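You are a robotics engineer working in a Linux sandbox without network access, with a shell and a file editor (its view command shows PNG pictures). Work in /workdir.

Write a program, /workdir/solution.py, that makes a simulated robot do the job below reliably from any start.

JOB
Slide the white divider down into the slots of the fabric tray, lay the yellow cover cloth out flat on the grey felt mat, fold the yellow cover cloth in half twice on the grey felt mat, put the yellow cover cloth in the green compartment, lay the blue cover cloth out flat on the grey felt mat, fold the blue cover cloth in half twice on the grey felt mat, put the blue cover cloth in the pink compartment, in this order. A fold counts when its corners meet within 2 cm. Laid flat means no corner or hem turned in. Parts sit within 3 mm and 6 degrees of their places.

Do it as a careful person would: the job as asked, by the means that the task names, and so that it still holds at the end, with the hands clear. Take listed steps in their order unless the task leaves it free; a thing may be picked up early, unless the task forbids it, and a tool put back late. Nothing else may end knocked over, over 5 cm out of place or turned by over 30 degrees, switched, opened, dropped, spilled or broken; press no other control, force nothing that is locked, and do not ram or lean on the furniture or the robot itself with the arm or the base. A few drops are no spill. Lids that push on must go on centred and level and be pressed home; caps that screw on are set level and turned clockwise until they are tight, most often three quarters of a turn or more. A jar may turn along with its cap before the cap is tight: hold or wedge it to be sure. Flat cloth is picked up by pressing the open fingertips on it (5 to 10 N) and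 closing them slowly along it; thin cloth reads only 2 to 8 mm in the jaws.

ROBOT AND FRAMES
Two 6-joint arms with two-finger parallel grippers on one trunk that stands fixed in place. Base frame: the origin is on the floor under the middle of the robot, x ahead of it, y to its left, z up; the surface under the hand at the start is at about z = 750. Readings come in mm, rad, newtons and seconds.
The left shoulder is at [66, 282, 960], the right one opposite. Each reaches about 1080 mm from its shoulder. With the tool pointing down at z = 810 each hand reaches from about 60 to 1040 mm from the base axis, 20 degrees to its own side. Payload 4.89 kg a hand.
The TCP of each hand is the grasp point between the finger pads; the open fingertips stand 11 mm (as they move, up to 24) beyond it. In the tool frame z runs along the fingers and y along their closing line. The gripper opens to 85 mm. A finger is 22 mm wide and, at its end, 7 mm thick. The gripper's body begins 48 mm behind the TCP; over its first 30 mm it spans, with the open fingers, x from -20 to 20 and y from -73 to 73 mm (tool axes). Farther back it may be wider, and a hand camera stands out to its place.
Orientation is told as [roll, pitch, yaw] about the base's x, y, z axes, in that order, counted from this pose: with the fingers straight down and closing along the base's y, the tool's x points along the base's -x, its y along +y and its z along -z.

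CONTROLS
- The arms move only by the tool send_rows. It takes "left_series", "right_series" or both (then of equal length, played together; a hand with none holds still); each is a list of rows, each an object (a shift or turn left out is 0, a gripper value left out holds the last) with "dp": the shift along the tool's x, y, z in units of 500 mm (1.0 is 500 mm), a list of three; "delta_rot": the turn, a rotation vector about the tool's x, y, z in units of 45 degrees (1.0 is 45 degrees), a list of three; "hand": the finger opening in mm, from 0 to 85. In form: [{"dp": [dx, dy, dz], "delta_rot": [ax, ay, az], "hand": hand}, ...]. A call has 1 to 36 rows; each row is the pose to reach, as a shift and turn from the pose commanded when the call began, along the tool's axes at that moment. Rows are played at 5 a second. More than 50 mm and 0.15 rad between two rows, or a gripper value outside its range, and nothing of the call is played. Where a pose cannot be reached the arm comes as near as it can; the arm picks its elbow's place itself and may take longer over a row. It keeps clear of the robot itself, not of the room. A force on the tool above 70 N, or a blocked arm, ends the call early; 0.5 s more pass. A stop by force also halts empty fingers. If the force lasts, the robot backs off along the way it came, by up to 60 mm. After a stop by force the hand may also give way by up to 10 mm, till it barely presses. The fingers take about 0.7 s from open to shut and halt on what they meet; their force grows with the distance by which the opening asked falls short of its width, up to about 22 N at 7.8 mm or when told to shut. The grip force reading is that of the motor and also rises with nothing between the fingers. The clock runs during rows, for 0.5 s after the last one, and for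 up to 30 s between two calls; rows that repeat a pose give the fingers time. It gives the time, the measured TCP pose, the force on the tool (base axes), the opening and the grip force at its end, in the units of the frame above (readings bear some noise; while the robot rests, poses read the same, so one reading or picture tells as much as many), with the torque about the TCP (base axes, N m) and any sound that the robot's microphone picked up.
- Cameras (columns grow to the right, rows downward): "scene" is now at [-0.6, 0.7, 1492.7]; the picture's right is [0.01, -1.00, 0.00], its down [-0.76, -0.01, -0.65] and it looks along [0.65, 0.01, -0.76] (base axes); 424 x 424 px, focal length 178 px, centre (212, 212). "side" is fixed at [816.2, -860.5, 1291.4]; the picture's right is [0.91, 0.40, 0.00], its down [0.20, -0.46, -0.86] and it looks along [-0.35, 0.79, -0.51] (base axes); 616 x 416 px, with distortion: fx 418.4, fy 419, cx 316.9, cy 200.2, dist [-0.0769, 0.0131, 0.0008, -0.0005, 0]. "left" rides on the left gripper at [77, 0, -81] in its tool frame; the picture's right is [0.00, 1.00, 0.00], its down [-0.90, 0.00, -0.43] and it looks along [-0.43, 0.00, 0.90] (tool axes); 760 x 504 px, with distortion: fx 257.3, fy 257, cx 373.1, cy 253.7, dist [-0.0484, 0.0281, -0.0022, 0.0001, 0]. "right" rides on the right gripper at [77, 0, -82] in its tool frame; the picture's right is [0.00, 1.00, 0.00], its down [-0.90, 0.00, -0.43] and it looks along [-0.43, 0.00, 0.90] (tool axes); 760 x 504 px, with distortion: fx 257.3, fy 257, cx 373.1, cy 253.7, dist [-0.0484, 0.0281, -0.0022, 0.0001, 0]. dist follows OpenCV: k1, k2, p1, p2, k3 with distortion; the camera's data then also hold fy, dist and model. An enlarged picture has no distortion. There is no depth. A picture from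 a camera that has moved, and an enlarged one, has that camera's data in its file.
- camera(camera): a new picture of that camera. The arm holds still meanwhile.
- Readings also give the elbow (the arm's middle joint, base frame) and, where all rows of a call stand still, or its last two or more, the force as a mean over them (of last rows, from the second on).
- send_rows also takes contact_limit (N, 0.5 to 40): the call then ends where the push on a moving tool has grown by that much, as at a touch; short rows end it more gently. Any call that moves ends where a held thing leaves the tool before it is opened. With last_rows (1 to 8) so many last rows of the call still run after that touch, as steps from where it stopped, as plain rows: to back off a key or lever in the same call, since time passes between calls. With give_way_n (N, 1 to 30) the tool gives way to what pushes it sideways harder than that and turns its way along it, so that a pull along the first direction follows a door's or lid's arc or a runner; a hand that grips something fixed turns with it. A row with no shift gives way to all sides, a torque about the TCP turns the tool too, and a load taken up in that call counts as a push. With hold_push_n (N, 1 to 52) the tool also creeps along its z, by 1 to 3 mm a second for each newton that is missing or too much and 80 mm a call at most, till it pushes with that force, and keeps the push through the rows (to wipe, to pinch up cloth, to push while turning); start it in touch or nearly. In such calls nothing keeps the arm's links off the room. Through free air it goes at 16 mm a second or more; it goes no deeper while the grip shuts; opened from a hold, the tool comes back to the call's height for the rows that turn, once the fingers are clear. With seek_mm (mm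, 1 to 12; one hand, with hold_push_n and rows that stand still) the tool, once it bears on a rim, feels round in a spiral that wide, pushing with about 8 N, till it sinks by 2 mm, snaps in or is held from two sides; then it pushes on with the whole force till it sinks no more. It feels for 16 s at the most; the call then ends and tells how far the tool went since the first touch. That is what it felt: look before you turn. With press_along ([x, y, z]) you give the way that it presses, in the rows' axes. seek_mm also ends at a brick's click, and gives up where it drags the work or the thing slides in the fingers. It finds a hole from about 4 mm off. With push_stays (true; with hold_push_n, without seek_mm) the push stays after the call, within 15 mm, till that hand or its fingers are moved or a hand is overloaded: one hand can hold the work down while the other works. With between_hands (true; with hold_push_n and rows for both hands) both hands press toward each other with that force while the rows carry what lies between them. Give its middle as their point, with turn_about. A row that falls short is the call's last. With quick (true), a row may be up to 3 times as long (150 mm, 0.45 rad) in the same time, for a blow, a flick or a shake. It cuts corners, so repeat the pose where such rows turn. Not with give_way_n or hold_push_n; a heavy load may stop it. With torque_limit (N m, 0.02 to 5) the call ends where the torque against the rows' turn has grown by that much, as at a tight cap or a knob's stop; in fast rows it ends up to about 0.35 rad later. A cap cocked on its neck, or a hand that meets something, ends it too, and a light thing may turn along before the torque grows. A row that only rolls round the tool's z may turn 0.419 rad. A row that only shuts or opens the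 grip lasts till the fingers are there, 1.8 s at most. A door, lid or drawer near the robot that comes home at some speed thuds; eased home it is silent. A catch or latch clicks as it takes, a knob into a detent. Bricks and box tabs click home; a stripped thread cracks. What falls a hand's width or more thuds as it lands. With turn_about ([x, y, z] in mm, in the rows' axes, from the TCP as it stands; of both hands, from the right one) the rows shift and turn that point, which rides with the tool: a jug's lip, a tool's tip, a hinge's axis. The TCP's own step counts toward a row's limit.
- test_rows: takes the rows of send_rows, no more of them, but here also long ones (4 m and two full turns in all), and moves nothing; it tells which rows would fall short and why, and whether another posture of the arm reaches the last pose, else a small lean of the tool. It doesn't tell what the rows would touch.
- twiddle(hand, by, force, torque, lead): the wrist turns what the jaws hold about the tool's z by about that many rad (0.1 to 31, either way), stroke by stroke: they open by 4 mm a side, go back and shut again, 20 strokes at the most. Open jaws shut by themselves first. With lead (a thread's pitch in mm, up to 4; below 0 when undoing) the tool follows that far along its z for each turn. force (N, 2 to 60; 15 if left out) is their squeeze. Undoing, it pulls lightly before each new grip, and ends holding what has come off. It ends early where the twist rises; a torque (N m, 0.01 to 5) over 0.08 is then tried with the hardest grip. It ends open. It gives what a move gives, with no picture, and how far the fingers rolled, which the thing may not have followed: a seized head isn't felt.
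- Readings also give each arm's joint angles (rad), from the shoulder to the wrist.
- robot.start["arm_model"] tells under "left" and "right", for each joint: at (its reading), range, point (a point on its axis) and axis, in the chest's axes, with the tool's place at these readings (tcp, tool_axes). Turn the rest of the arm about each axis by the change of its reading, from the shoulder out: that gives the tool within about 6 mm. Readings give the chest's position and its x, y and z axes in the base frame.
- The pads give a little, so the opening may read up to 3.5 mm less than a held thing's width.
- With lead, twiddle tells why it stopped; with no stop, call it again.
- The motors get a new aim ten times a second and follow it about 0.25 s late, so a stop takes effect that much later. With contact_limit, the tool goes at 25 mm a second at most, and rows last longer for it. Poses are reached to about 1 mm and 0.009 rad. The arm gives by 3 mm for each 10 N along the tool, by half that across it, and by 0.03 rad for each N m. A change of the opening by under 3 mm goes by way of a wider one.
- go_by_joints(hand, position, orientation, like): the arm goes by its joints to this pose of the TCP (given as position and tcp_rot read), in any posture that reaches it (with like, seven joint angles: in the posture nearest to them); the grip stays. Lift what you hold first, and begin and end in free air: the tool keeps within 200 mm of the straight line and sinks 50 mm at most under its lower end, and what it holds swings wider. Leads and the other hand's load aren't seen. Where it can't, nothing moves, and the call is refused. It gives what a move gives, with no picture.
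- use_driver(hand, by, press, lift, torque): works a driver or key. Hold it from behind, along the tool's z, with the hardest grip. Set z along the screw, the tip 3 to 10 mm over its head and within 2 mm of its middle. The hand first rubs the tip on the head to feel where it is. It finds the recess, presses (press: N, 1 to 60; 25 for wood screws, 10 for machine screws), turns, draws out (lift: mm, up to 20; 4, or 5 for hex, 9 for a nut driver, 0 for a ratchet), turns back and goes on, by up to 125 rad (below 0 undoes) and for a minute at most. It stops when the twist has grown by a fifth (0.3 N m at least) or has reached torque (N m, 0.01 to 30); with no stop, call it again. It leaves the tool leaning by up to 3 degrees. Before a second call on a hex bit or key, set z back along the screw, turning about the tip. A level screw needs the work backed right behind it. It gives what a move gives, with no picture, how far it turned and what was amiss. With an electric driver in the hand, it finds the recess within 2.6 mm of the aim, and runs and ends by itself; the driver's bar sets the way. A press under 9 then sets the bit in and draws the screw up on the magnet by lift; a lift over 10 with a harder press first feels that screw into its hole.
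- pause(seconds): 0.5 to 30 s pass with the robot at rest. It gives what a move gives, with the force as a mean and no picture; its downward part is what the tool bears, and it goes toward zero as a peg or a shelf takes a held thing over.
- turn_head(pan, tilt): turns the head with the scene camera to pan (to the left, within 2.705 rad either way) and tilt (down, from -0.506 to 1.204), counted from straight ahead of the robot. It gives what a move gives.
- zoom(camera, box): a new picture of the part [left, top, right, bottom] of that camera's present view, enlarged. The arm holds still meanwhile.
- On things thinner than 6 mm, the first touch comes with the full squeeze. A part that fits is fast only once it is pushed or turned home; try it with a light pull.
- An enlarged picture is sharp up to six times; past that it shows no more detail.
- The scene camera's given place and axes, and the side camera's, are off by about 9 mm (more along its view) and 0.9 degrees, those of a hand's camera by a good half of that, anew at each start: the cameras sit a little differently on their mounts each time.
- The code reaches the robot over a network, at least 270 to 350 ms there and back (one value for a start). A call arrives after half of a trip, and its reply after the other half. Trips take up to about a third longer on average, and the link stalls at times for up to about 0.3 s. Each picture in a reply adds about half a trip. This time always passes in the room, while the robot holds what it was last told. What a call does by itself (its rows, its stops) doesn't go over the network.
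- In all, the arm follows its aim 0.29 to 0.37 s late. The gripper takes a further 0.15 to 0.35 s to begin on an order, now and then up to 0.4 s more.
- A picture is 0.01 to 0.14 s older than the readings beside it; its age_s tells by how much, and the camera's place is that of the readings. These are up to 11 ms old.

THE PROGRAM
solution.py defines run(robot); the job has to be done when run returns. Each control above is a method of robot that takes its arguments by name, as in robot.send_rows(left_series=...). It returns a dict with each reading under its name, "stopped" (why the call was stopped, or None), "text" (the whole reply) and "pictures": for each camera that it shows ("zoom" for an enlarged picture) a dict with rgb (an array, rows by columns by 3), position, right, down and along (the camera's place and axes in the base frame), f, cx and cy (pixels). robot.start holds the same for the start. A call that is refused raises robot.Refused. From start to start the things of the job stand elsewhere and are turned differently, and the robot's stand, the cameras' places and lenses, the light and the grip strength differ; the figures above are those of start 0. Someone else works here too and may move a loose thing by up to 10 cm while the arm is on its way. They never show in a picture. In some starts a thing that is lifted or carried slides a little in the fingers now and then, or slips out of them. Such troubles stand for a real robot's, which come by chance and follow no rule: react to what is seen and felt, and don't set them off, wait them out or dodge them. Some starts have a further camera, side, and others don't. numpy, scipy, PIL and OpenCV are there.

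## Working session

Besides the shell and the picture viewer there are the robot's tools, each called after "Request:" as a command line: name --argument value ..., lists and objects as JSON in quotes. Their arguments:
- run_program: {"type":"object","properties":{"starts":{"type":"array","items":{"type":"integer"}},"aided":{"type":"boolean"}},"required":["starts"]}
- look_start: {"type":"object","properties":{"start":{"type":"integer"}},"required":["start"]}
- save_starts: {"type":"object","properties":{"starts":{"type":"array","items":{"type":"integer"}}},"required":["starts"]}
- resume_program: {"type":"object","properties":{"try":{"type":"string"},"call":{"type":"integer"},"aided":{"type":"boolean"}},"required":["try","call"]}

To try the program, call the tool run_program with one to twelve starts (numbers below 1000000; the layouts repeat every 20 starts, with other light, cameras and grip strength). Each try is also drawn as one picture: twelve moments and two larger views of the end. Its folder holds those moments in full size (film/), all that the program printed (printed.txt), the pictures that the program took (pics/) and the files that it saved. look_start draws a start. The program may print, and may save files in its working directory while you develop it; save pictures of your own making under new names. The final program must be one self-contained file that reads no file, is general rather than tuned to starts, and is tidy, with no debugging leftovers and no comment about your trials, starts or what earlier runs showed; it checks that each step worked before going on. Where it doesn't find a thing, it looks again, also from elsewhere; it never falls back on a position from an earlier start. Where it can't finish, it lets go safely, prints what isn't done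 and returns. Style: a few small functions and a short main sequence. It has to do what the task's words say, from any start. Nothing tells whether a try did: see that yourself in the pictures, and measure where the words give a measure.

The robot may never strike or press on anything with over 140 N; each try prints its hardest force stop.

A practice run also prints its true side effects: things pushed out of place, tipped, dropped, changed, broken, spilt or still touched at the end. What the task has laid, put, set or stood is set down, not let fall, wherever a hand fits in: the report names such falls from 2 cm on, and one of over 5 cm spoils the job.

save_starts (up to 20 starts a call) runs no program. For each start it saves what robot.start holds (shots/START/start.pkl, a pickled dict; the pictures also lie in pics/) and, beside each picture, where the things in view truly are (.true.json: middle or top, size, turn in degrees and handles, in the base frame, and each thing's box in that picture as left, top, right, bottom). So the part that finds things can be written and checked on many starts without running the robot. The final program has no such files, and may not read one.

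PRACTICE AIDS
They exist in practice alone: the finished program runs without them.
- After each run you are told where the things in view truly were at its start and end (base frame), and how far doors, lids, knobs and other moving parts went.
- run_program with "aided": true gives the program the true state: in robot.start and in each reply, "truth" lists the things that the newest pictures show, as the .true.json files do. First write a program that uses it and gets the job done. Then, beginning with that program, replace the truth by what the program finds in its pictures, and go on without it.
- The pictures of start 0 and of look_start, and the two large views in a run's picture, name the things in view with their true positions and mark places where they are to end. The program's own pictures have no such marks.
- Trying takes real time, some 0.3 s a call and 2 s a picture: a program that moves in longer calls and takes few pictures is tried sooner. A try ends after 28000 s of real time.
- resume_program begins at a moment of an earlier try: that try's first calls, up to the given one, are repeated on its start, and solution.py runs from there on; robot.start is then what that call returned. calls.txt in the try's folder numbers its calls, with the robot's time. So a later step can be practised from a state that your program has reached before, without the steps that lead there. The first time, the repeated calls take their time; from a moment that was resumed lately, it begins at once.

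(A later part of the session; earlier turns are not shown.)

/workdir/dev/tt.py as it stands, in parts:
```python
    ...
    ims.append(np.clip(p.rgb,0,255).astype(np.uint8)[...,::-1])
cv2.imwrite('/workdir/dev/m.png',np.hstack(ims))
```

Request:
run_program --starts '[101,102,104,105,107,108,110,111,113,116,118,119]' --aided false

```text
start 101: the program ran to its end; ended at 373 s after 173 calls; force stops 1, the hardest at 78 N; side effects: cloth tray was pushed out of place; picture: runs/129_start101/film.png
truly, at the start (base frame, mm): white divider middle [688.0, -492.0, 779.0], turned -10.0 degrees; yellow cover cloth middle [556.0, 307.0, 767.0], its own corners [[517.0, 301.0, 752.0], [540.0, 397.0, 751.0], [505.0, 247.0, 774.0], [600.0, 181.0, 751.0]], 27% lying open; grey felt mat top [625.0, -15.0, 754.0], turned -90.0 degrees; green compartment top [723.0, -315.0, 757.0], turned -90.0 degrees; blue cover cloth middle [750.0, 308.0, 766.0], its own corners [[645.0, 335.0, 751.0], [712.0, 268.0, 751.0], [785.0, 182.0, 751.0], [804.0, 389.0, 751.0]], 35% lying open; pink compartment top [544.0, -315.0, 757.0], turned -90.0 degrees; fabric tray middle [633.0, -315.0, 770.0], turned -90.0 degrees
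truly, at the end (base frame, mm): white divider middle [632.0, -321.0, 773.0], turned -90.0 degrees; yellow cover cloth middle [556.0, 307.0, 767.0], its own corners [[517.0, 301.0, 752.0], [540.0, 397.0, 751.0], [505.0, 247.0, 774.0], [600.0, 181.0, 751.0]], 27% lying open; grey felt mat top [625.0, -15.0, 754.0], turned -90.0 degrees; green compartment top [777.0, 5.0, 760.0], turned -28.0 degrees; blue cover cloth middle [750.0, 308.0, 766.0], its own corners [[645.0, 335.0, 751.0], [712.0, 268.0, 751.0], [785.0, 182.0, 751.0], [804.0, 389.0, 751.0]], 35% lying open; pink compartment top [692.0, -152.0, 760.0], turned -28.0 degrees; slotted stand middle [688.0, -495.0, 760.0], turned -101.0 degrees; fabric tray middle [735.0, -74.0, 773.0], turned -28.0 degrees
truly, parts that move: light switch rocker turns from -7 (shut) to 7 (open) degrees: 7 at the start, 7 to 7 on the way, 7 at the end
Stopped: the divider was not found. Not done: divider in the tray; yellow cloth in the green compartment; blue cloth in the pink compartment.

start 102: the program ran to its end; ended at 1126 s after 389 calls; force stops 0; side effects: none; picture: runs/129_start102/film.png
truly, at the start (base frame, mm): white divider middle [615.0, -475.0, 779.0], turned -13.0 degrees; yellow cover cloth middle [556.0, 307.0, 767.0], its own corners [[517.0, 301.0, 752.0], [540.0, 397.0, 751.0], [505.0, 247.0, 774.0], [600.0, 181.0, 751.0]], 27% lying open; grey felt mat top [625.0, -15.0, 754.0], turned -90.0 degrees; green compartment top [723.0, -315.0, 757.0], turned -90.0 degrees; blue cover cloth middle [750.0, 308.0, 766.0], its own corners [[645.0, 335.0, 751.0], [712.0, 268.0, 751.0], [785.0, 182.0, 751.0], [804.0, 389.0, 751.0]], 35% lying open; pink compartment top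 [544.0, -315.0, 757.0], turned -90.0 degrees; fabric tray middle [633.0, -315.0, 770.0], turned -90.0 degrees; slotted stand middle [615.0, -475.0, 760.0], turned -103.0 degrees
truly, at the end (base frame, mm): white divider middle [633.0, -314.0, 780.0], turned -90.0 degrees; yellow cover cloth middle [719.0, -304.0, 761.0], its own corners [[789.0, -244.0, 759.0], [790.0, -242.0, 761.0], [789.0, -244.0, 764.0], [780.0, -241.0, 765.0]], 26% lying open; grey felt mat top [625.0, -15.0, 754.0], turned -90.0 degrees; green compartment top [723.0, -315.0, 757.0], turned -90.0 degrees; blue cover cloth middle [540.0, -310.0, 762.0], its own corners [[600.0, -240.0, 769.0], [606.0, -247.0, 769.0], [602.0, -248.0, 758.0], [608.0, -253.0, 758.0]], 26% lying open; pink compartment top [544.0, -315.0, 757.0], turned -90.0 degrees; fabric tray middle [633.0, -315.0, 770.0], turned -90.0 degrees; slotted stand middle [615.0, -475.0, 760.0], turned -103.0 degrees
truly, parts that move: light switch rocker turns from -7 (shut) to 7 (open) degrees: 7 at the start, 7 to 7 on the way, 7 at the end

start 104: the program ran to its end; ended at 911 s after 314 calls; force stops 0; side effects: none; picture: runs/129_start104/film.png
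truly, at the start (base frame, mm): white divider middle [536.0, -478.0, 779.0], turned -3.0 degrees; yellow cover cloth middle [556.0, 307.0, 767.0], its own corners [[517.0, 301.0, 752.0], [540.0, 397.0, 751.0], [505.0, 247.0, 774.0], [600.0, 181.0, 751.0]], 27% lying open; grey felt mat top [625.0, -15.0, 754.0], turned -90.0 degrees; green compartment top [723.0, -315.0, 757.0], turned -90.0 degrees; blue cover cloth middle [750.0, 308.0, 766.0], its own corners [[645.0, 335.0, 751.0], [712.0, 268.0, 751.0], [785.0, 182.0, 751.0], [804.0, 389.0, 751.0]], 35% lying open; pink compartment top [544.0, -315.0, 757.0], turned -90.0 degrees; fabric tray middle [633.0, -315.0, 770.0], turned -90.0 degrees; slotted stand middle [536.0, -478.0, 760.0], turned -93.0 degrees
truly, at the end (base frame, mm): white divider middle [633.0, -315.0, 780.0], turned -90.0 degrees; yellow cover cloth middle [719.0, -316.0, 762.0], its own corners [[793.0, -264.0, 758.0], [795.0, -268.0, 758.0], [793.0, -256.0, 764.0], [782.0, -251.0, 765.0]], 26% lying open; grey felt mat top [625.0, -15.0, 754.0], turned -90.0 degrees; green compartment top [723.0, -315.0, 757.0], turned -90.0 degrees; blue cover cloth middle [530.0, -320.0, 764.0], its own corners [[594.0, -251.0, 764.0], [601.0, -256.0, 766.0], [593.0, -250.0, 758.0], [505.0, -354.0, 759.0]], 25% lying open; pink compartment top [544.0, -315.0, 757.0], turned -90.0 degrees; fabric tray middle [633.0, -315.0, 770.0], turned -90.0 degrees; slotted stand middle [536.0, -478.0, 760.0], turned -93.0 degrees
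truly, parts that move: light switch rocker turns from -7 (shut) to 7 (open) degrees: 7 at the start, 7 to 7 on the way, 7 at the end; door lever turns from 0 (shut) to 40 (open) degrees: -0 at the start, -0 to -0 on the way, -0 at the end

start 105: the program ran to its end; ended at 1604 s after 543 calls; force stops 0; side effects: none; picture: runs/129_start105/film.png
truly, at the start (base frame, mm): white divider middle [593.0, -465.0, 779.0], turned -12.0 degrees; yellow cover cloth middle [556.0, 307.0, 767.0], its own corners [[517.0, 301.0, 752.0], [539.0, 397.0, 751.0], [505.0, 247.0, 774.0], [600.0, 182.0, 751.0]], 27% lying open; grey felt mat top [625.0, -15.0, 754.0], turned -90.0 degrees; green compartment top [723.0, -315.0, 757.0], turned -90.0 degrees; blue cover cloth middle [750.0, 308.0, 766.0], its own corners [[645.0, 336.0, 751.0], [712.0, 268.0, 751.0], [785.0, 183.0, 751.0], [804.0, 389.0, 751.0]], 35% lying open; pink compartment top [544.0, -315.0, 757.0], turned -90.0 degrees; fabric tray middle [633.0, -315.0, 770.0], turned -90.0 degrees; slotted stand middle [593.0, -465.0, 760.0], turned -102.0 degrees; light switch rocker middle [1035.0, 200.0, 1143.0], turned to 7.0 degrees (shut -7.0, open 7.0)
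truly, at the end (base frame, mm): white divider middle [633.0, -321.0, 780.0], turned -88.0 degrees; yellow cover cloth middle [715.0, -309.0, 763.0], its own corners [[778.0, -246.0, 759.0], [785.0, -249.0, 758.0], [780.0, -242.0, 763.0], [776.0, -243.0, 765.0]], 24% lying open; grey felt mat top [625.0, -15.0, 754.0], turned -90.0 degrees; green compartment top [722.0, -318.0, 757.0], turned -88.0 degrees; blue cover cloth middle [541.0, -325.0, 764.0], its own corners [[610.0, -261.0, 763.0], [604.0, -262.0, 769.0], [605.0, -271.0, 758.0], [610.0, -262.0, 761.0]], 25% lying open; pink compartment top [543.0, -325.0, 757.0], turned -88.0 degrees; fabric tray middle [633.0, -322.0, 770.0], turned -88.0 degrees; slotted stand middle [593.0, -466.0, 760.0], turned -102.0 degrees
truly, parts that move: light switch rocker turns from -7 (shut) to 7 (open) degrees: 7 at the start, 7 to 7 on the way, 7 at the end; door lever turns from 0 (shut) to 40 (open) degrees: -0 at the start, -0 to -0 on the way, -0 at the end

start 107: the program ran to its end; ended at 1058 s after 355 calls; force stops 0; side effects: none; picture: runs/129_start107/film.png
truly, at the start (base frame, mm): white divider middle [620.0, -488.0, 779.0], turned 6.0 degrees; yellow cover cloth middle [556.0, 307.0, 767.0], its own corners [[517.0, 301.0, 752.0], [540.0, 397.0, 751.0], [505.0, 247.0, 774.0], [600.0, 181.0, 751.0]], 27% lying open; grey felt mat top [625.0, -15.0, 754.0], turned -90.0 degrees; green compartment top [723.0, -315.0, 757.0], turned -90.0 degrees; blue cover cloth middle [750.0, 308.0, 766.0], its own corners [[645.0, 335.0, 751.0], [712.0, 268.0, 751.0], [785.0, 182.0, 751.0], [804.0, 389.0, 751.0]], 35% lying open; pink compartment top [544.0, -315.0, 757.0],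 turned -90.0 degrees; fabric tray middle [633.0, -315.0, 770.0], turned -90.0 degrees; slotted stand middle [620.0, -488.0, 760.0], turned -84.0 degrees; light switch rocker middle [1036.0, 200.0, 1143.0], turned to 7.0 degrees (shut -7.0, open 7.0)
truly, at the end (base frame, mm): white divider middle [632.0, -316.0, 780.0], turned -90.0 degrees; yellow cover cloth middle [715.0, -311.0, 763.0], its own corners [[785.0, -252.0, 768.0], [788.0, -257.0, 762.0], [783.0, -254.0, 762.0], [788.0, -262.0, 758.0]], 26% lying open; grey felt mat top [625.0, -15.0, 754.0], turned -90.0 degrees; green compartment top [722.0, -315.0, 757.0], turned -90.0 degrees; blue cover cloth middle [538.0, -313.0, 763.0], its own corners [[616.0, -264.0, 758.0], [603.0, -254.0, 762.0], [598.0, -248.0, 761.0], [599.0, -248.0, 762.0]], 27% lying open; pink compartment top [543.0, -315.0, 757.0], turned -90.0 degrees; fabric tray middle [633.0, -315.0, 770.0], turned -90.0 degrees; slotted stand middle [621.0, -489.0, 760.0], turned -84.0 degrees
truly, parts that move: light switch rocker turns from -7 (shut) to 7 (open) degrees: 7 at the start, 7 to 7 on the way, 7 at the end; door lever turns from 0 (shut) to 40 (open) degrees: -0 at the start, -0 to -0 on the way, -0 at the end

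start 108: the program ran to its end; ended at 1481 s after 501 calls; force stops 0; side effects: none; picture: runs/129_start108/film.png
truly, at the start (base frame, mm): white divider middle [727.0, -492.0, 779.0], turned -39.0 degrees; yellow cover cloth middle [556.0, 307.0, 767.0], its own corners [[517.0, 301.0, 752.0], [540.0, 397.0, 751.0], [505.0, 247.0, 774.0], [600.0, 181.0, 751.0]], 27% lying open; grey felt mat top [625.0, -15.0, 754.0], turned -90.0 degrees; green compartment top [723.0, -315.0, 757.0], turned -90.0 degrees; blue cover cloth middle [750.0, 308.0, 766.0], its own corners [[645.0, 335.0, 751.0], [712.0, 268.0, 751.0], [785.0, 182.0, 751.0], [804.0, 389.0, 751.0]], 35% lying open; pink compartment top [544.0, -315.0, 757.0], turned -90.0 degrees; fabric tray middle [633.0, -315.0, 770.0], turned -90.0 degrees; light switch rocker middle [1036.0, 200.0, 1143.0], turned to 7.0 degrees (shut -7.0, open 7.0); slotted stand middle [727.0, -492.0, 760.0], turned -129.0 degrees
truly, at the end (base frame, mm): white divider middle [633.0, -315.0, 780.0], turned -90.0 degrees; yellow cover cloth middle [717.0, -310.0, 764.0], its own corners [[786.0, -248.0, 760.0], [779.0, -248.0, 760.0], [781.0, -251.0, 758.0], [769.0, -257.0, 776.0]], 25% lying open; grey felt mat top [625.0, -15.0, 754.0], turned -90.0 degrees; green compartment top [723.0, -315.0, 757.0], turned -90.0 degrees; blue cover cloth middle [539.0, -309.0, 762.0], its own corners [[614.0, -256.0, 759.0], [611.0, -254.0, 758.0], [602.0, -247.0, 774.0], [609.0, -250.0, 763.0]], 26% lying open; pink compartment top [544.0, -315.0, 757.0], turned -90.0 degrees; fabric tray middle [633.0, -315.0, 770.0], turned -90.0 degrees; slotted stand middle [727.0, -492.0, 760.0], turned -129.0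 degrees
truly, parts that move: light switch rocker turns from -7 (shut) to 7 (open) degrees: 7 at the start, 7 to 7 on the way, 7 at the end; door lever turns from 0 (shut) to 40 (open) degrees: -0 at the start, -0 to -0 on the way, -0 at the end

start 110: the program ran to its end; ended at 1110 s after 383 calls; force stops 0; side effects: none; picture: runs/129_start110/film.png
truly, at the start (base frame, mm): white divider middle [629.0, -497.0, 779.0], turned 21.0 degrees; yellow cover cloth middle [556.0, 307.0, 767.0], its own corners [[517.0, 301.0, 752.0], [540.0, 397.0, 751.0], [505.0, 247.0, 774.0], [600.0, 181.0, 751.0]], 27% lying open; grey felt mat top [625.0, -15.0, 754.0], turned -90.0 degrees; green compartment top [723.0, -315.0, 757.0], turned -90.0 degrees; blue cover cloth middle [750.0, 308.0, 766.0], its own corners [[645.0, 335.0, 751.0], [712.0, 268.0, 751.0], [785.0, 182.0, 751.0], [804.0, 389.0, 751.0]], 35% lying open; pink compartment top [544.0, -315.0, 757.0], turned -90.0 degrees; fabric tray middle [633.0, -315.0, 770.0], turned -90.0 degrees; slotted stand middle [629.0, -497.0, 760.0], turned -69.0 degrees
truly, at the end (base frame, mm): white divider middle [633.0, -315.0, 780.0], turned -90.0 degrees; yellow cover cloth middle [708.0, -318.0, 766.0], its own corners [[777.0, -259.0, 762.0], [768.0, -251.0, 760.0], [767.0, -242.0, 758.0], [670.0, -359.0, 758.0]], 25% lying open; grey felt mat top [625.0, -15.0, 754.0], turned -90.0 degrees; green compartment top [723.0, -315.0, 757.0], turned -90.0 degrees; blue cover cloth middle [540.0, -311.0, 762.0], its own corners [[606.0, -247.0, 758.0], [606.0, -248.0, 764.0], [605.0, -245.0, 767.0], [596.0, -245.0, 769.0]], 26% lying open; pink compartment top [544.0, -315.0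, 757.0], turned -90.0 degrees; fabric tray middle [633.0, -315.0, 770.0], turned -90.0 degrees; slotted stand middle [629.0, -497.0, 760.0], turned -69.0 degrees
truly, parts that move: light switch rocker turns from -7 (shut) to 7 (open) degrees: 7 at the start, 7 to 7 on the way, 7 at the end; door lever turns from 0 (shut) to 40 (open) degrees: -0 at the start, -0 to -0 on the way, -0 at the end

start 111: the program ran to its end; ended at 970 s after 347 calls; force stops 0; side effects: none; picture: runs/129_start111/film.png
truly, at the start (base frame, mm): white divider middle [610.0, -517.0, 779.0], turned 8.0 degrees; yellow cover cloth middle [556.0, 307.0, 767.0], its own corners [[517.0, 301.0, 752.0], [540.0, 397.0, 751.0], [505.0, 247.0, 774.0], [600.0, 181.0, 751.0]], 27% lying open; grey felt mat top [625.0, -15.0, 754.0], turned -90.0 degrees; green compartment top [723.0, -315.0, 757.0], turned -90.0 degrees; blue cover cloth middle [750.0, 308.0, 766.0], its own corners [[645.0, 335.0, 751.0], [712.0, 268.0, 751.0], [785.0, 182.0, 751.0], [804.0, 389.0, 751.0]], 35% lying open; pink compartment top [544.0, -315.0, 757.0], turned -90.0 degrees; fabric tray middle [633.0, -315.0, 770.0], turned -90.0 degrees; light switch rocker middle [1036.0, 200.0, 1143.0], turned to 7.0 degrees (shut -7.0, open 7.0); slotted stand middle [610.0, -517.0, 760.0], turned -82.0 degrees
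truly, at the end (base frame, mm): white divider middle [633.0, -316.0, 780.0], turned -90.0 degrees; yellow cover cloth middle [707.0, -311.0, 765.0], its own corners [[659.0, -328.0, 758.0], [783.0, -253.0, 758.0], [779.0, -251.0, 759.0], [778.0, -248.0, 760.0]], 25% lying open; grey felt mat top [625.0, -15.0, 754.0], turned -90.0 degrees; green compartment top [723.0, -315.0, 757.0], turned -90.0 degrees; blue cover cloth middle [538.0, -313.0, 765.0], its own corners [[610.0, -259.0, 758.0], [593.0, -275.0, 758.0], [601.0, -249.0, 766.0], [610.0, -257.0, 759.0]], 25% lying open; pink compartment top [544.0, -315.0, 757.0], turned -90.0 degrees; fabric tray middle [633.0, -315.0, 770.0], turned -90.0 degrees; slotted stand middle [610.0, -517.0, 760.0], turned -82.0 degrees
truly, parts that move: light switch rocker turns from -7 (shut) to 7 (open) degrees: 7 at the start, 7 to 7 on the way, 7 at the end; door lever turns from 0 (shut) to 40 (open) degrees: -0 at the start, -0 to -0 on the way, -0 at the end

start 113: the program ran to its end; ended at 1875 s after 643 calls; force stops 0; side effects: none; picture: runs/129_start113/film.png
truly, at the start (base frame, mm): white divider middle [580.0, -469.0, 779.0], turned 2.0 degrees; yellow cover cloth middle [556.0, 307.0, 767.0], its own corners [[517.0, 301.0, 752.0], [540.0, 397.0, 751.0], [505.0, 247.0, 774.0], [600.0, 181.0, 751.0]], 27% lying open; grey felt mat top [625.0, -15.0, 754.0], turned -90.0 degrees; green compartment top [723.0, -315.0, 757.0], turned -90.0 degrees; blue cover cloth middle [750.0, 308.0, 766.0], its own corners [[645.0, 335.0, 751.0], [712.0, 268.0, 751.0], [785.0, 182.0, 751.0], [804.0, 389.0, 751.0]], 35% lying open; pink compartment top [544.0, -315.0, 757.0],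 turned -90.0 degrees; fabric tray middle [633.0, -315.0, 770.0], turned -90.0 degrees; slotted stand middle [580.0, -469.0, 760.0], turned -88.0 degrees; light switch rocker middle [1036.0, 200.0, 1143.0], turned to 7.0 degrees (shut -7.0, open 7.0)
truly, at the end (base frame, mm): 
truly, parts that move: light switch rocker turns from -7 (shut) to 7 (open) degrees: 7 at the start, 7 to 7 on the way, 7 at the end; door lever turns from 0 (shut) to 40 (open) degrees: -0 at the start, -0 to -0 on the way, -0 at the end

start 116: the program ran to its end; ended at 1081 s after 364 calls; force stops 0; side effects: none; picture: runs/129_start116/film.png
truly, at the start (base frame, mm): white divider middle [559.0, -482.0, 779.0], turned 4.0 degrees; yellow cover cloth middle [556.0, 307.0, 767.0], its own corners [[517.0, 301.0, 752.0], [540.0, 397.0, 751.0], [505.0, 247.0, 774.0], [600.0, 181.0, 751.0]], 27% lying open; grey felt mat top [625.0, -15.0, 754.0], turned -90.0 degrees; green compartment top [723.0, -315.0, 757.0], turned -90.0 degrees; blue cover cloth middle [750.0, 308.0, 766.0], its own corners [[645.0, 335.0, 751.0], [712.0, 268.0, 751.0], [785.0, 182.0, 751.0], [804.0, 389.0, 751.0]], 35% lying open; pink compartment top [544.0, -315.0, 757.0], turned -90.0 degrees; fabric tray middle [633.0, -315.0, 770.0], turned -90.0 degrees; slotted stand middle [559.0, -482.0, 760.0], turned -86.0 degrees
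truly, at the end (base frame, mm): white divider middle [633.0, -315.0, 780.0], turned -90.0 degrees; yellow cover cloth middle [715.0, -310.0, 763.0], its own corners [[779.0, -249.0, 758.0], [782.0, -251.0, 773.0], [790.0, -254.0, 762.0], [782.0, -251.0, 761.0]], 26% lying open; grey felt mat top [625.0, -15.0, 754.0], turned -90.0 degrees; green compartment top [723.0, -315.0, 757.0], turned -90.0 degrees; blue cover cloth middle [536.0, -313.0, 762.0], its own corners [[604.0, -247.0, 768.0], [604.0, -244.0, 759.0], [601.0, -254.0, 760.0], [583.0, -246.0, 775.0]], 26% lying open; pink compartment top [544.0, -315.0, 757.0], turned -90.0 degrees; fabric tray middle [633.0, -315.0, 770.0], turned -90.0 degrees; slotted stand middle [559.0, -484.0, 760.0], turned -86.0 degrees
truly, parts that move: light switch rocker turns from -7 (shut) to 7 (open) degrees: 7 at the start, 7 to 7 on the way, 7 at the end

start 118: the program ran to its end; ended at 1013 s after 354 calls; force stops 0; side effects: none; picture: runs/129_start118/film.png
truly, at the start (base frame, mm): white divider middle [578.0, -483.0, 779.0], turned -9.0 degrees; yellow cover cloth middle [556.0, 307.0, 767.0], its own corners [[517.0, 301.0, 752.0], [540.0, 397.0, 751.0], [505.0, 247.0, 774.0], [600.0, 181.0, 751.0]], 27% lying open; grey felt mat top [625.0, -15.0, 754.0], turned -90.0 degrees; green compartment top [723.0, -315.0, 757.0], turned -90.0 degrees; blue cover cloth middle [750.0, 308.0, 766.0], its own corners [[645.0, 335.0, 751.0], [712.0, 268.0, 751.0], [785.0, 182.0, 751.0], [804.0, 389.0, 751.0]], 35% lying open; pink compartment top [544.0, -315.0, 757.0], turned -90.0 degrees; fabric tray middle [633.0, -315.0, 770.0], turned -90.0 degrees; light switch rocker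 middle [1036.0, 200.0, 1143.0], turned to 7.0 degrees (shut -7.0, open 7.0)
truly, at the end (base frame, mm): white divider middle [633.0, -315.0, 780.0], turned -90.0 degrees; yellow cover cloth middle [718.0, -317.0, 763.0], its own corners [[781.0, -251.0, 762.0], [781.0, -248.0, 760.0], [782.0, -251.0, 758.0], [772.0, -249.0, 766.0]], 25% lying open; grey felt mat top [625.0, -15.0, 754.0], turned -90.0 degrees; green compartment top [723.0, -315.0, 757.0], turned -90.0 degrees; blue cover cloth middle [537.0, -317.0, 762.0], its own corners [[604.0, -251.0, 766.0], [600.0, -261.0, 774.0], [611.0, -262.0, 758.0], [604.0, -255.0, 760.0]], 26% lying open; pink compartment top [544.0, -315.0, 757.0], turned -90.0 degrees; fabric tray middle [633.0, -315.0, 770.0], turned -90.0 degrees; slotted stand middle [578.0, -483.0, 760.0], turned -99.0 degrees
truly, parts that move: light switch rocker turns from -7 (shut) to 7 (open) degrees: 7 at the start, 7 to 7 on the way, 7 at the end; door lever turns from 0 (shut) to 40 (open) degrees: -0 at the start, -0 to -0 on the way, -0 at the end

start 119: the program ran to its end; ended at 1908 s after 661 calls; force stops 0; side effects: none; picture: runs/129_start119/film.png
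truly, at the start (base frame, mm): white divider middle [626.0, -496.0, 779.0], turned -15.0 degrees; yellow cover cloth middle [556.0, 307.0, 767.0], its own corners [[517.0, 301.0, 752.0], [540.0, 397.0, 751.0], [505.0, 247.0, 774.0], [600.0, 181.0, 751.0]], 27% lying open; grey felt mat top [625.0, -15.0, 754.0], turned -90.0 degrees; green compartment top [723.0, -315.0, 757.0], turned -90.0 degrees; blue cover cloth middle [750.0, 308.0, 766.0], its own corners [[645.0, 335.0, 751.0], [712.0, 268.0, 751.0], [785.0, 182.0, 751.0], [804.0, 389.0, 751.0]], 35% lying open; pink compartment top [544.0, -315.0, 757.0], turned -90.0 degrees; fabric tray middle [633.0, -315.0, 770.0], turned -90.0 degrees
truly, at the end (base frame, mm): white divider middle [633.0, -315.0, 780.0], turned -90.0 degrees; yellow cover cloth middle [710.0, -309.0, 765.0], its own corners [[776.0, -259.0, 771.0], [778.0, -250.0, 767.0], [778.0, -244.0, 764.0], [785.0, -259.0, 758.0]], 24% lying open; grey felt mat top [625.0, -15.0, 754.0], turned -90.0 degrees; green compartment top [723.0, -315.0, 757.0], turned -90.0 degrees; blue cover cloth middle [542.0, -317.0, 764.0], its own corners [[606.0, -249.0, 758.0], [582.0, -253.0, 760.0], [595.0, -251.0, 758.0], [601.0, -248.0, 769.0]], 25% lying open; pink compartment top [544.0, -315.0, 757.0], turned -90.0 degrees; fabric tray middle [633.0, -315.0, 770.0], turned -90.0 degrees; slotted stand middle [626.0, -496.0, 760.0], turned -105.0 degrees
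truly, parts that move: light switch rocker turns from -7 (shut) to 7 (open) degrees: 7 at the start, 7 to 7 on the way, 7 at the end
```

```bash
cd /workdir; cmp solution.py old/final_129.py && echo same; ls runs/129_start104 | head; ls runs/129_start104/pics | wc -l; ls runs/129_start104/pics | tail -30 | tr '\n' ' '; sed -n 1,175p runs/129_start101/calls.txt | cut -c1-150 | awk 'NR>20' | head -110
```

```text
same
calls.txt
film
film.png
pics
printed.txt
solution.py
88
183_zoom.json 183_zoom.png 192_zoom.json 192_zoom.png 218_zoom.json 218_zoom.png 227_left.json 227_left.png 229_zoom.json 229_zoom.png 243_zoom.json 243_zoom.png 262_zoom.json 262_zoom.png 279_zoom.json 279_zoom.png 287_zoom.json 287_zoom.png 298_zoom.json 298_zoom.png 313_zoom.json 313_zoom.png 319_left.json 319_left.png 326_zoom.json 326_zoom.png 334_zoom.json 334_zoom.png 358_zoom.json 358_zoom.png 21 44.7 s send_rows
22 45.0 s camera
23 47.7 s send_rows
24 48.0 s zoom
25 51.1 s send_rows
26 51.5 s camera
27 54.5 s send_rows
28 54.9 s zoom
29 58.9 s send_rows
30 60.1 s send_rows
31 63.2 s send_rows
32 65.7 s send_rows
33 67.7 s send_rows
34 71.7 s send_rows
35 72.2 s zoom
36 73.7 s send_rows
37 74.9 s send_rows
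38 78.4 s send_rows
39 80.8 s send_rows
40 82.0 s send_rows
41 83.2 s send_rows
42 84.4 s send_rows
43 86.9 s send_rows
44 88.7 s send_rows
45 89.8 s send_rows
46 91.0 s send_rows
47 93.6 s send_rows
48 95.4 s send_rows
49 99.5 s send_rows
50 101.3 s send_rows
51 103.2 s send_rows
52 106.3 s send_rows
53 108.9 s send_rows
54 111.1 s send_rows
55 115.5 s send_rows
56 115.8 s zoom
57 117.7 s send_rows
58 118.1 s zoom
59 120.2 s send_rows
60 120.6 s zoom
61 122.6 s send_rows
62 123.0 s camera
63 126.0 s send_rows
64 126.4 s zoom
65 130.6 s send_rows
66 132.4 s send_rows
67 135.5 s send_rows
68 136.7 s send_rows
69 139.8 s send_rows
70 141.7 s send_rows
71 144.1 s send_rows
72 146.2 s send_rows
73 150.7 s send_rows
74 151.0 s zoom
75 153.0 s send_rows
76 153.4 s zoom
77 157.9 s send_rows
78 159.7 s send_rows
79 164.1 s send_rows
80 165.3 s send_rows
81 167.9 s send_rows
82 170.8 s send_rows
83 171.9 s send_rows
84 175.1 s send_rows
85 177.3 s send_rows
86 181.8 s send_rows
87 182.2 s zoom
88 186.7 s send_rows
89 188.5 s send_rows
90 193.0 s send_rows
91 194.2 s send_rows
92 196.8 s send_rows
93 200.2 s send_rows
94 201.4 s send_rows
95 204.0 s send_rows
96 206.2 s send_rows
97 210.9 s send_rows
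98 211.2 s zoom
99 215.9 s send_rows
100 217.7 s send_rows
101 218.9 s send_rows
102 223.2 s send_rows
103 224.4 s send_rows
104 227.0 s send_rows
105 230.0 s send_rows
106 231.2 s send_rows
107 233.8 s send_rows
108 236.0 s send_rows
109 240.8 s send_rows
110 241.1 s zoom
111 246.2 s send_rows
112 248.0 s send_rows
113 249.2 s send_rows
114 252.8 s send_rows
115 253.9 s send_rows
116 256.8 s send_rows
117 259.2 s send_rows
118 261.9 s send_rows
119 264.9 s send_rows
120 266.9 s send_rows
121 269.1 s send_rows
122 271.2 s send_rows
123 273.2 s send_rows
124 277.7 s send_rows
125 278.1 s zoom
126 279.6 s send_rows
127 280.8 s send_rows
128 284.8 s send_rows
129 287.0 s send_rows
130 289.2 s send_rows
```

View /workdir/runs/129_start101/film.png

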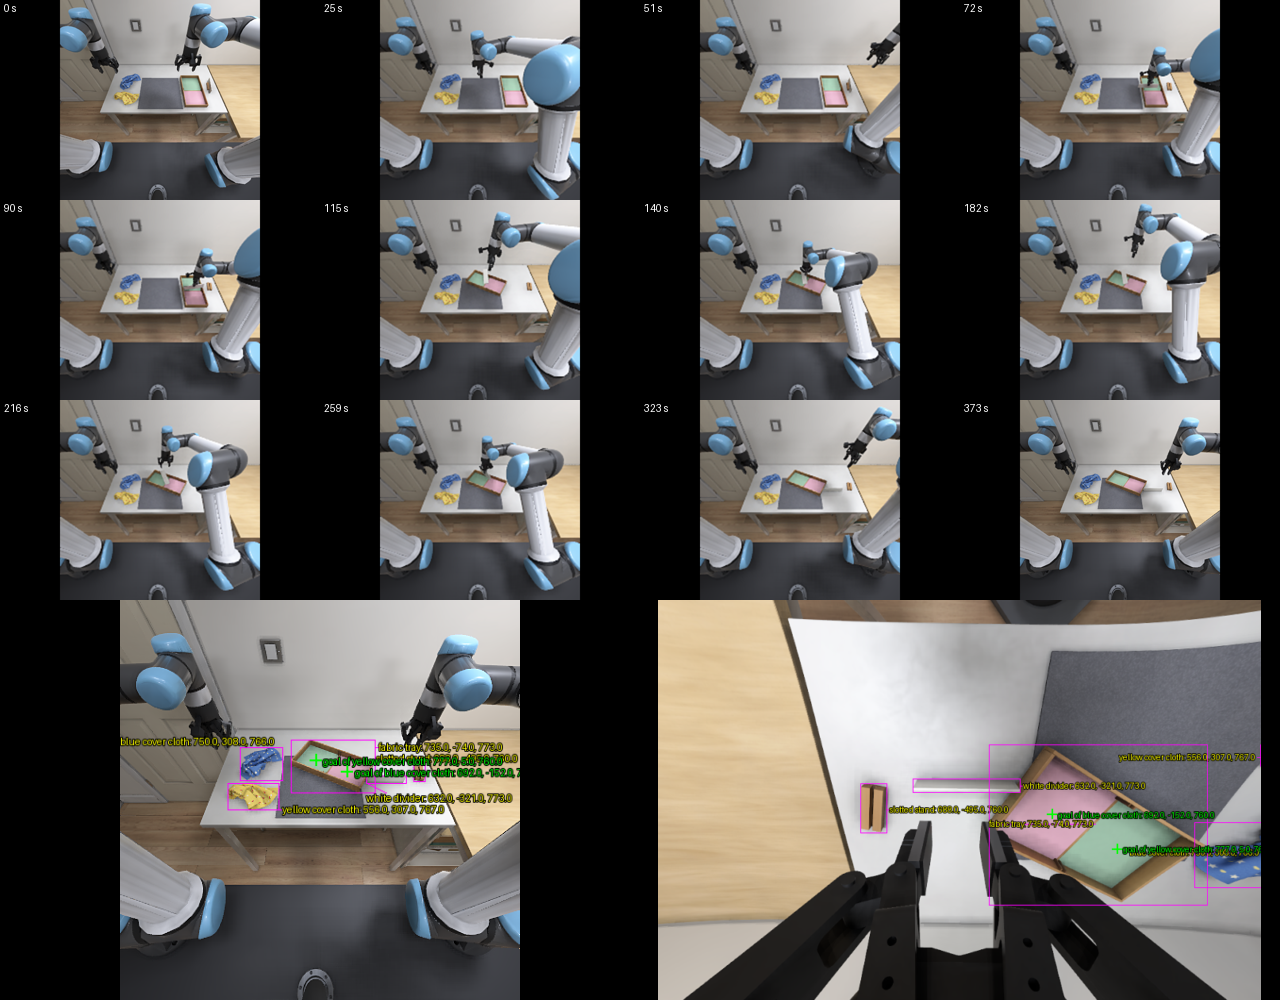

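```bash
cd /workdir && python3 - <<'EOF'
import numpy as np
E={102:([[789,-244,759],[790,-242,761],[789,-244,764],[780,-241,765]],[[600,-240,769],[606,-247,769],[602,-248,758],[608,-253,758]]),
104:([[793,-264,758],[795,-268,758],[793,-256,764],[782,-251,765]],[[594,-251,764],[601,-256,766],[593,-250,758],[505,-354,759]]),
105:([[778,-246,759],[785,-249,758],[780,-242,763],[776,-243,765]],[[610,-261,763],[604,-262,769],[605,-271,758],[610,-262,761]]),
107:([[785,-252,768],[788,-257,762],[783,-254,762],[788,-262,758]],[[616,-264,758],[603,-254,762],[598,-248,761],[599,-248,762]]),
108:([[786,-248,760],[779,-248,760],[781,-251,758],[769,-257,776]],[[614,-256,759],[611,-254,758],[602,-247,774],[609,-250,763]]),
110:([[777,-259,762],[768,-251,760],[767,-242,758],[670,-359,758]],[[606,-247,758],[606,-248,764],[605,-245,767],[596,-245,769]]),
111:([[659,-328,758],[783,-253,758],[779,-251,759],[778,-248,760]],[[610,-259,758],[593,-275,758],[601,-249,766],[610,-257,759]]),
116:([[779,-249,758],[782,-251,773],[790,-254,762],[782,-251,761]],[[604,-247,768],[604,-244,759],[601,-254,760],[583,-246,775]]),
118:([[781,-251,762],[781,-248,760],[782,-251,758],[772,-249,766]],[[604,-251,766],[600,-261,774],[611,-262,758],[604,-255,760]]),
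119:([[776,-259,771],[778,-250,767],[778,-244,764],[785,-259,758]],[[606,-249,758],[582,-253,760],[595,-251,758],[601,-248,769]])}
for k,v in E.items():
    o=[]
    for c in v:
        c=np.array(c,float); d=c[:,None]-c
        o.append(f"3D {np.linalg.norm(d,axis=2).max():5.1f} flat {np.linalg.norm(d[...,:2],axis=2).max():5.1f}")
    print(k,' | '.join(o))
EOF
python3 - <<'EOF'
import glob,cv2,numpy as np,os
rows=[]
def tile(f,tag,S=300):
    im=cv2.imread(f); h,w=im.shape[:2]; m=min(h,w)
    im=cv2.resize(im[(h-m)//2:(h+m)//2,(w-m)//2:(w+m)//2],(S,S),interpolation=cv2.INTER_AREA); cv2.putText(im,tag,(3,16),0,.55,(0,0,255),2); return im
for s,k in ((104,1),(110,0),(111,0),(113,-1)):
    P=sorted(glob.glob(f'/workdir/runs/129_start{s}/pics/*.png'))
    L=[i for i,p in enumerate(P) if p.endswith('left.png') and int(os.path.basename(p)[:3])>100]
    i=L[k]; print(s,[os.path.basename(P[j]) for j in L])
    rows.append(np.hstack([tile(P[j],f'{s} '+os.path.basename(P[j])) for j in range(i-2,i+4)]))
cv2.imwrite('/workdir/dev/m.png',np.vstack(rows))
EOF
ls runs/129_start101/film runs/129_start113/film | tr '\n' ' '; cat runs/129_start113/printed.txt
```

```text
102 3D  11.2 flat  10.0 | 3D  18.8 flat  15.3
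104 3D  22.5 flat  21.4 | 3D 137.4 flat 137.2
105 3D  12.9 flat  10.8 | 3D  14.2 flat  11.2
107 3D  14.5 flat  10.4 | 3D  24.3 flat  24.1
108 3D  25.0 flat  19.2 | 3D  21.2 flat  15.0
110 3D 152.0 flat 152.0 | 3D  15.0 flat  10.4
111 3D 144.9 flat 144.9 | 3D  28.4 flat  27.2
116 3D  15.4 flat  12.1 | 3D  26.5 flat  21.1
118 3D  13.0 flat  10.2 | 3D  19.4 flat  13.0
119 3D  17.6 flat  16.6 | 3D  24.4 flat  24.3
104 ['177_left.png', '227_left.png', '319_left.png']
110 ['213_left.png', '261_left.png', '392_left.png']
111 ['208_left.png', '256_left.png', '355_left.png']
113 ['177_left.png', '279_left.png', '328_left.png', '497_left.png', '664_left.png']
runs/129_start101/film: 00_0s.png 01_25s.png 02_51s.png 03_72s.png 04_90s.png 05_115s.png 06_140s.png 07_182s.png 08_216s.png 09_259s.png 10_323s.png 11_373s.png  runs/129_start113/film: 00_0s.png 01_60s.png 02_112s.png 03_164s.png 04_262s.png 05_420s.png 06_688s.png 07_895s.png 08_1108s.png 09_1303s.png 10_1603s.png 11_1875s.png 
```

View /workdir/dev/m.png

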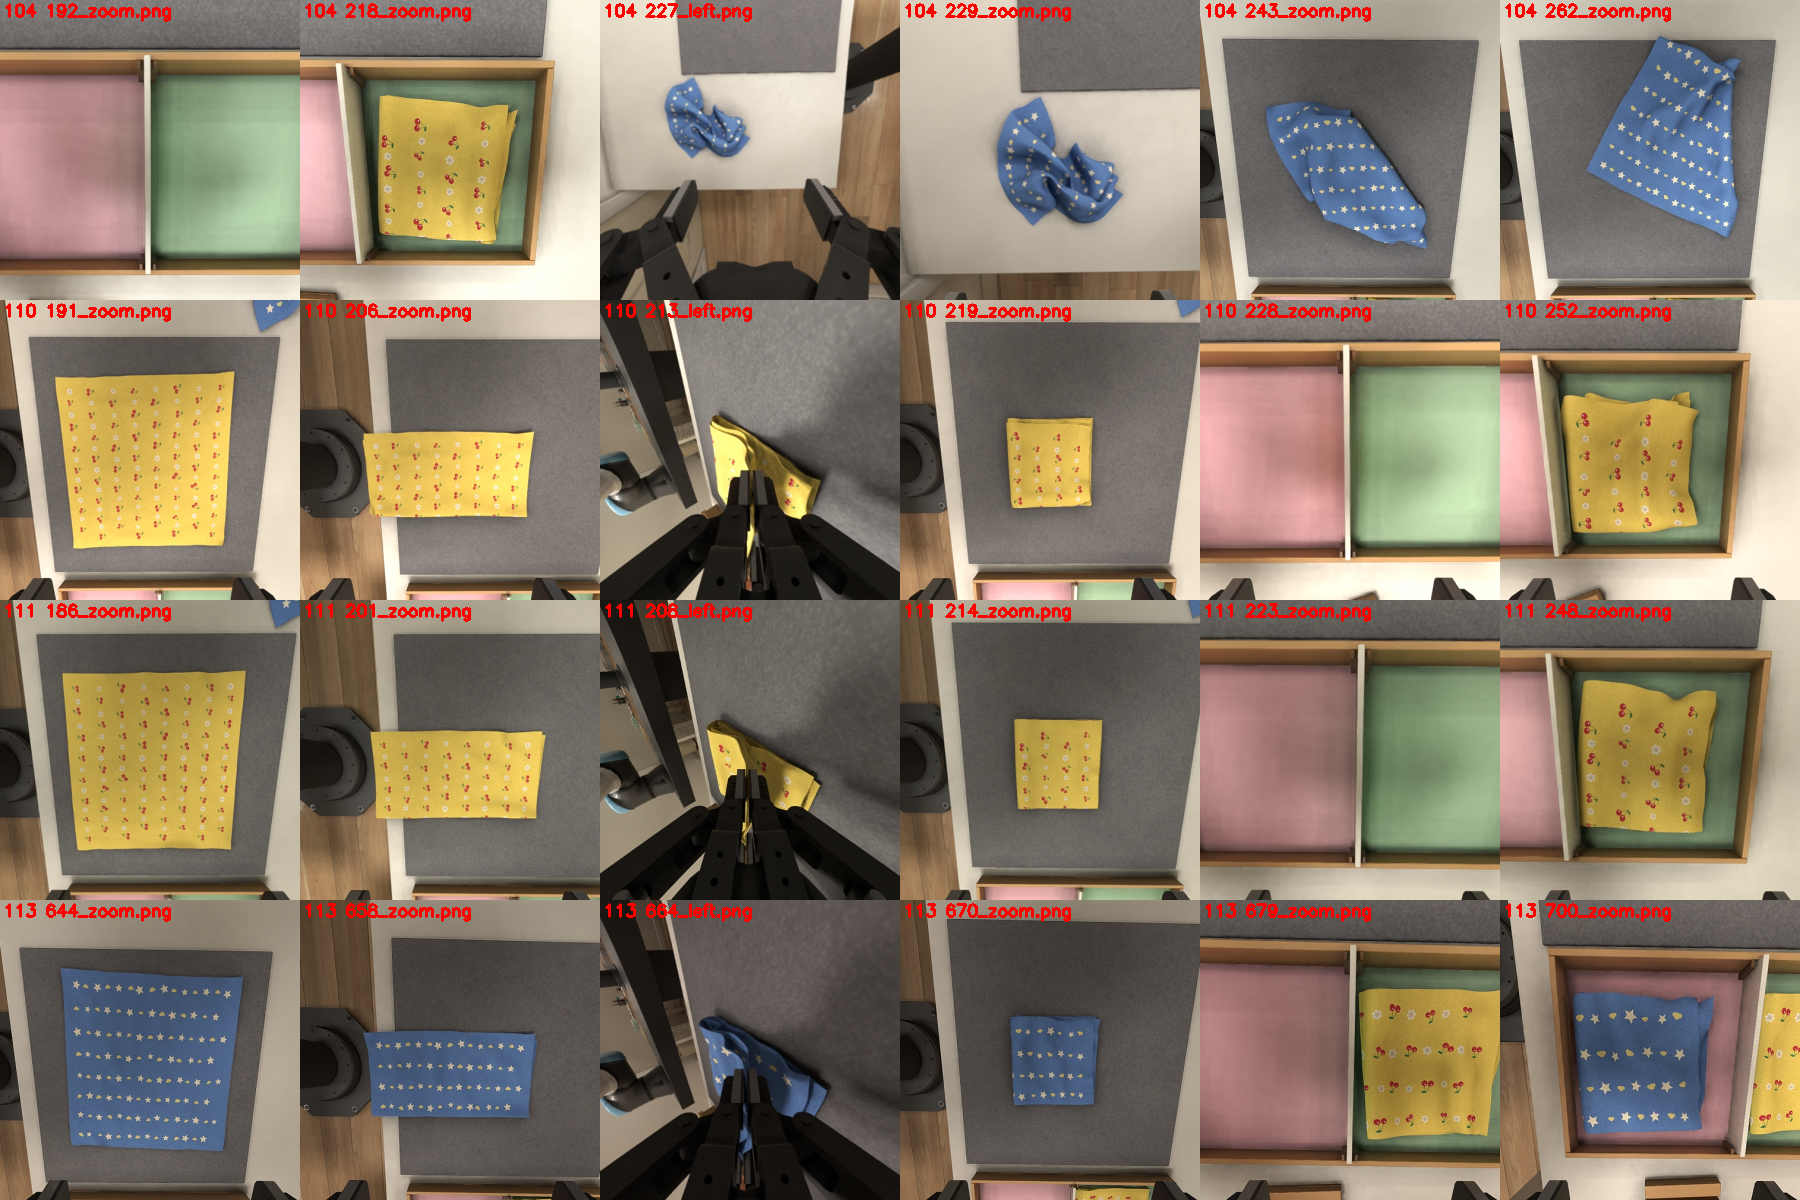

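View /workdir/runs/129_start113/film.png

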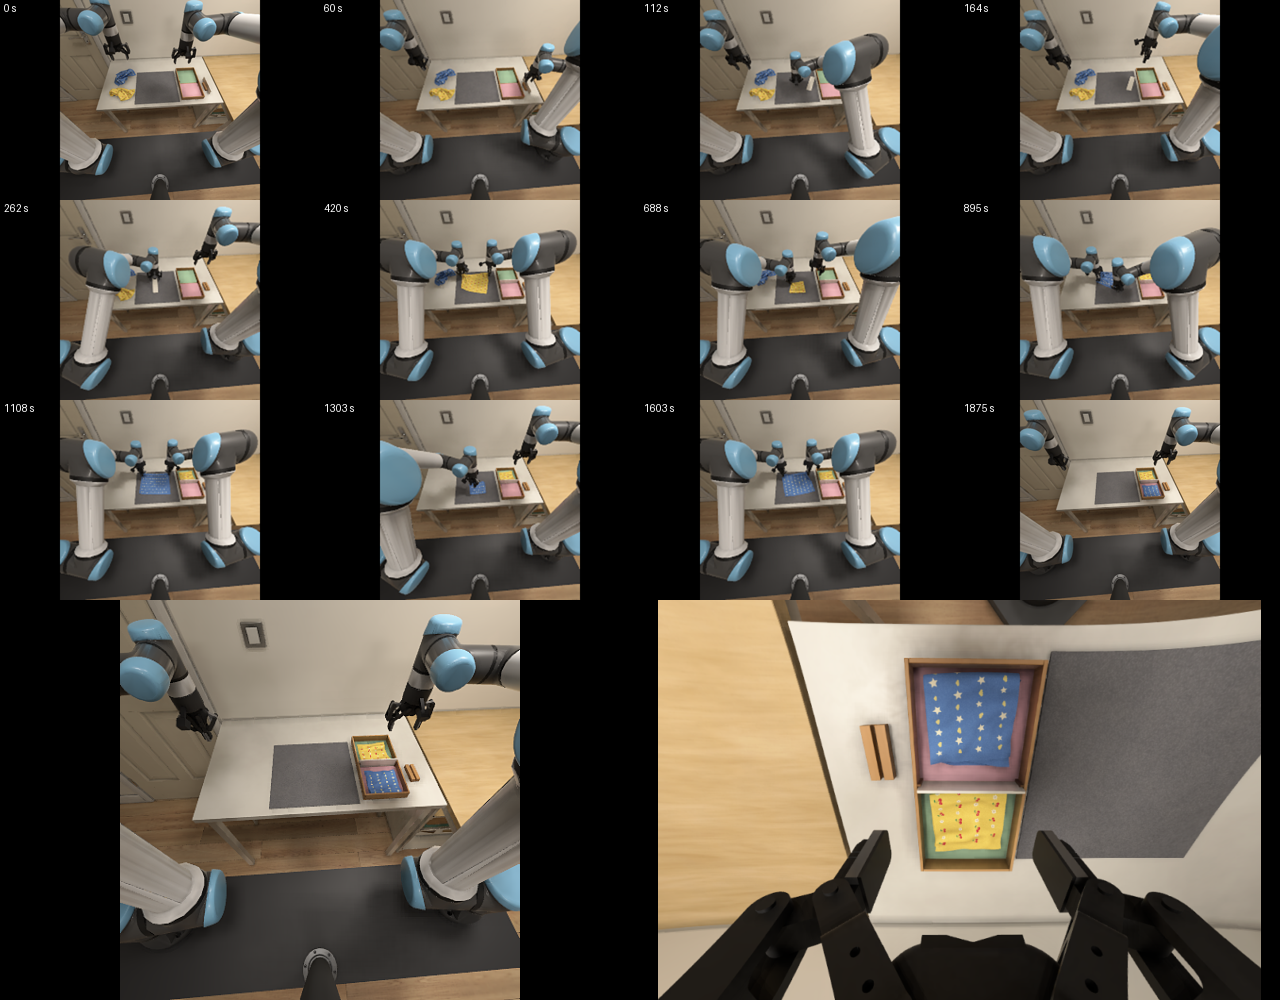

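```bash
cd /workdir && for s in 104 110 111; do echo $s $(grep -n "camera" runs/129_start$s/calls.txt | tail -3 | cut -d: -f2 | tr '\n' ';'); done; awk '$1>=190 && $1<=236' runs/129_start111/calls.txt | grep -v send_rows; ls runs/129_start111/pics | head -30 | grep png | tr '\n' ' '; cat runs/129_start111/pics/002_left.json 2>/dev/null | head -c 600; python3 - <<'EOF'
import cv2,numpy as np
a=[cv2.resize(cv2.imread(f'/workdir/runs/129_start101/film/{n}.png')[110:260,200:350],(450,450),interpolation=cv2.INTER_CUBIC) for n in ('03_72s','04_90s')]
import glob
z=sorted(glob.glob('/workdir/runs/129_start101/pics/03[4-6]_zoom.png')+glob.glob('/workdir/runs/129_start101/pics/05[5-7]_zoom.png'))
a+=[cv2.resize(cv2.imread(f),(600,450)) for f in z]
cv2.imwrite('/workdir/dev/m.png',np.hstack(a))
EOF
```

```text
104 141 376.7 s camera;186 512.6 s camera;271 776.2 s camera;
110 174 468.3 s camera;218 602.2 s camera;340 977.8 s camera;
111 170 437.6 s camera;214 573.1 s camera;305 843.0 s camera;
206 547.1 s zoom
214 573.1 s camera
216 576.0 s zoom
218 580.6 s test_rows
229 617.5 s zoom
231 622.1 s test_rows
000_left.png 000_right.png 000_scene.png 000_side.png 002_left.png 005_left.png 007_left.png 010_left.png 012_left.png 015_right.png 017_right.png 020_right.png 023_right.png 025_right.png 028_right.png {"position": [587.0, 42.0, 1039.8], "right": [0.984, 0.1777, 0.003], "down": [0.1662, -0.9256, 0.3399], "along": [0.0631, -0.3341, -0.9405], "f": 257.3, "cx": 373.1, "cy": 253.7, "fy": 257.0, "dist": [-0.0484, 0.0281, -0.0022, 0.0001, 0], "model": "radial", "age_s": 0.029}
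```

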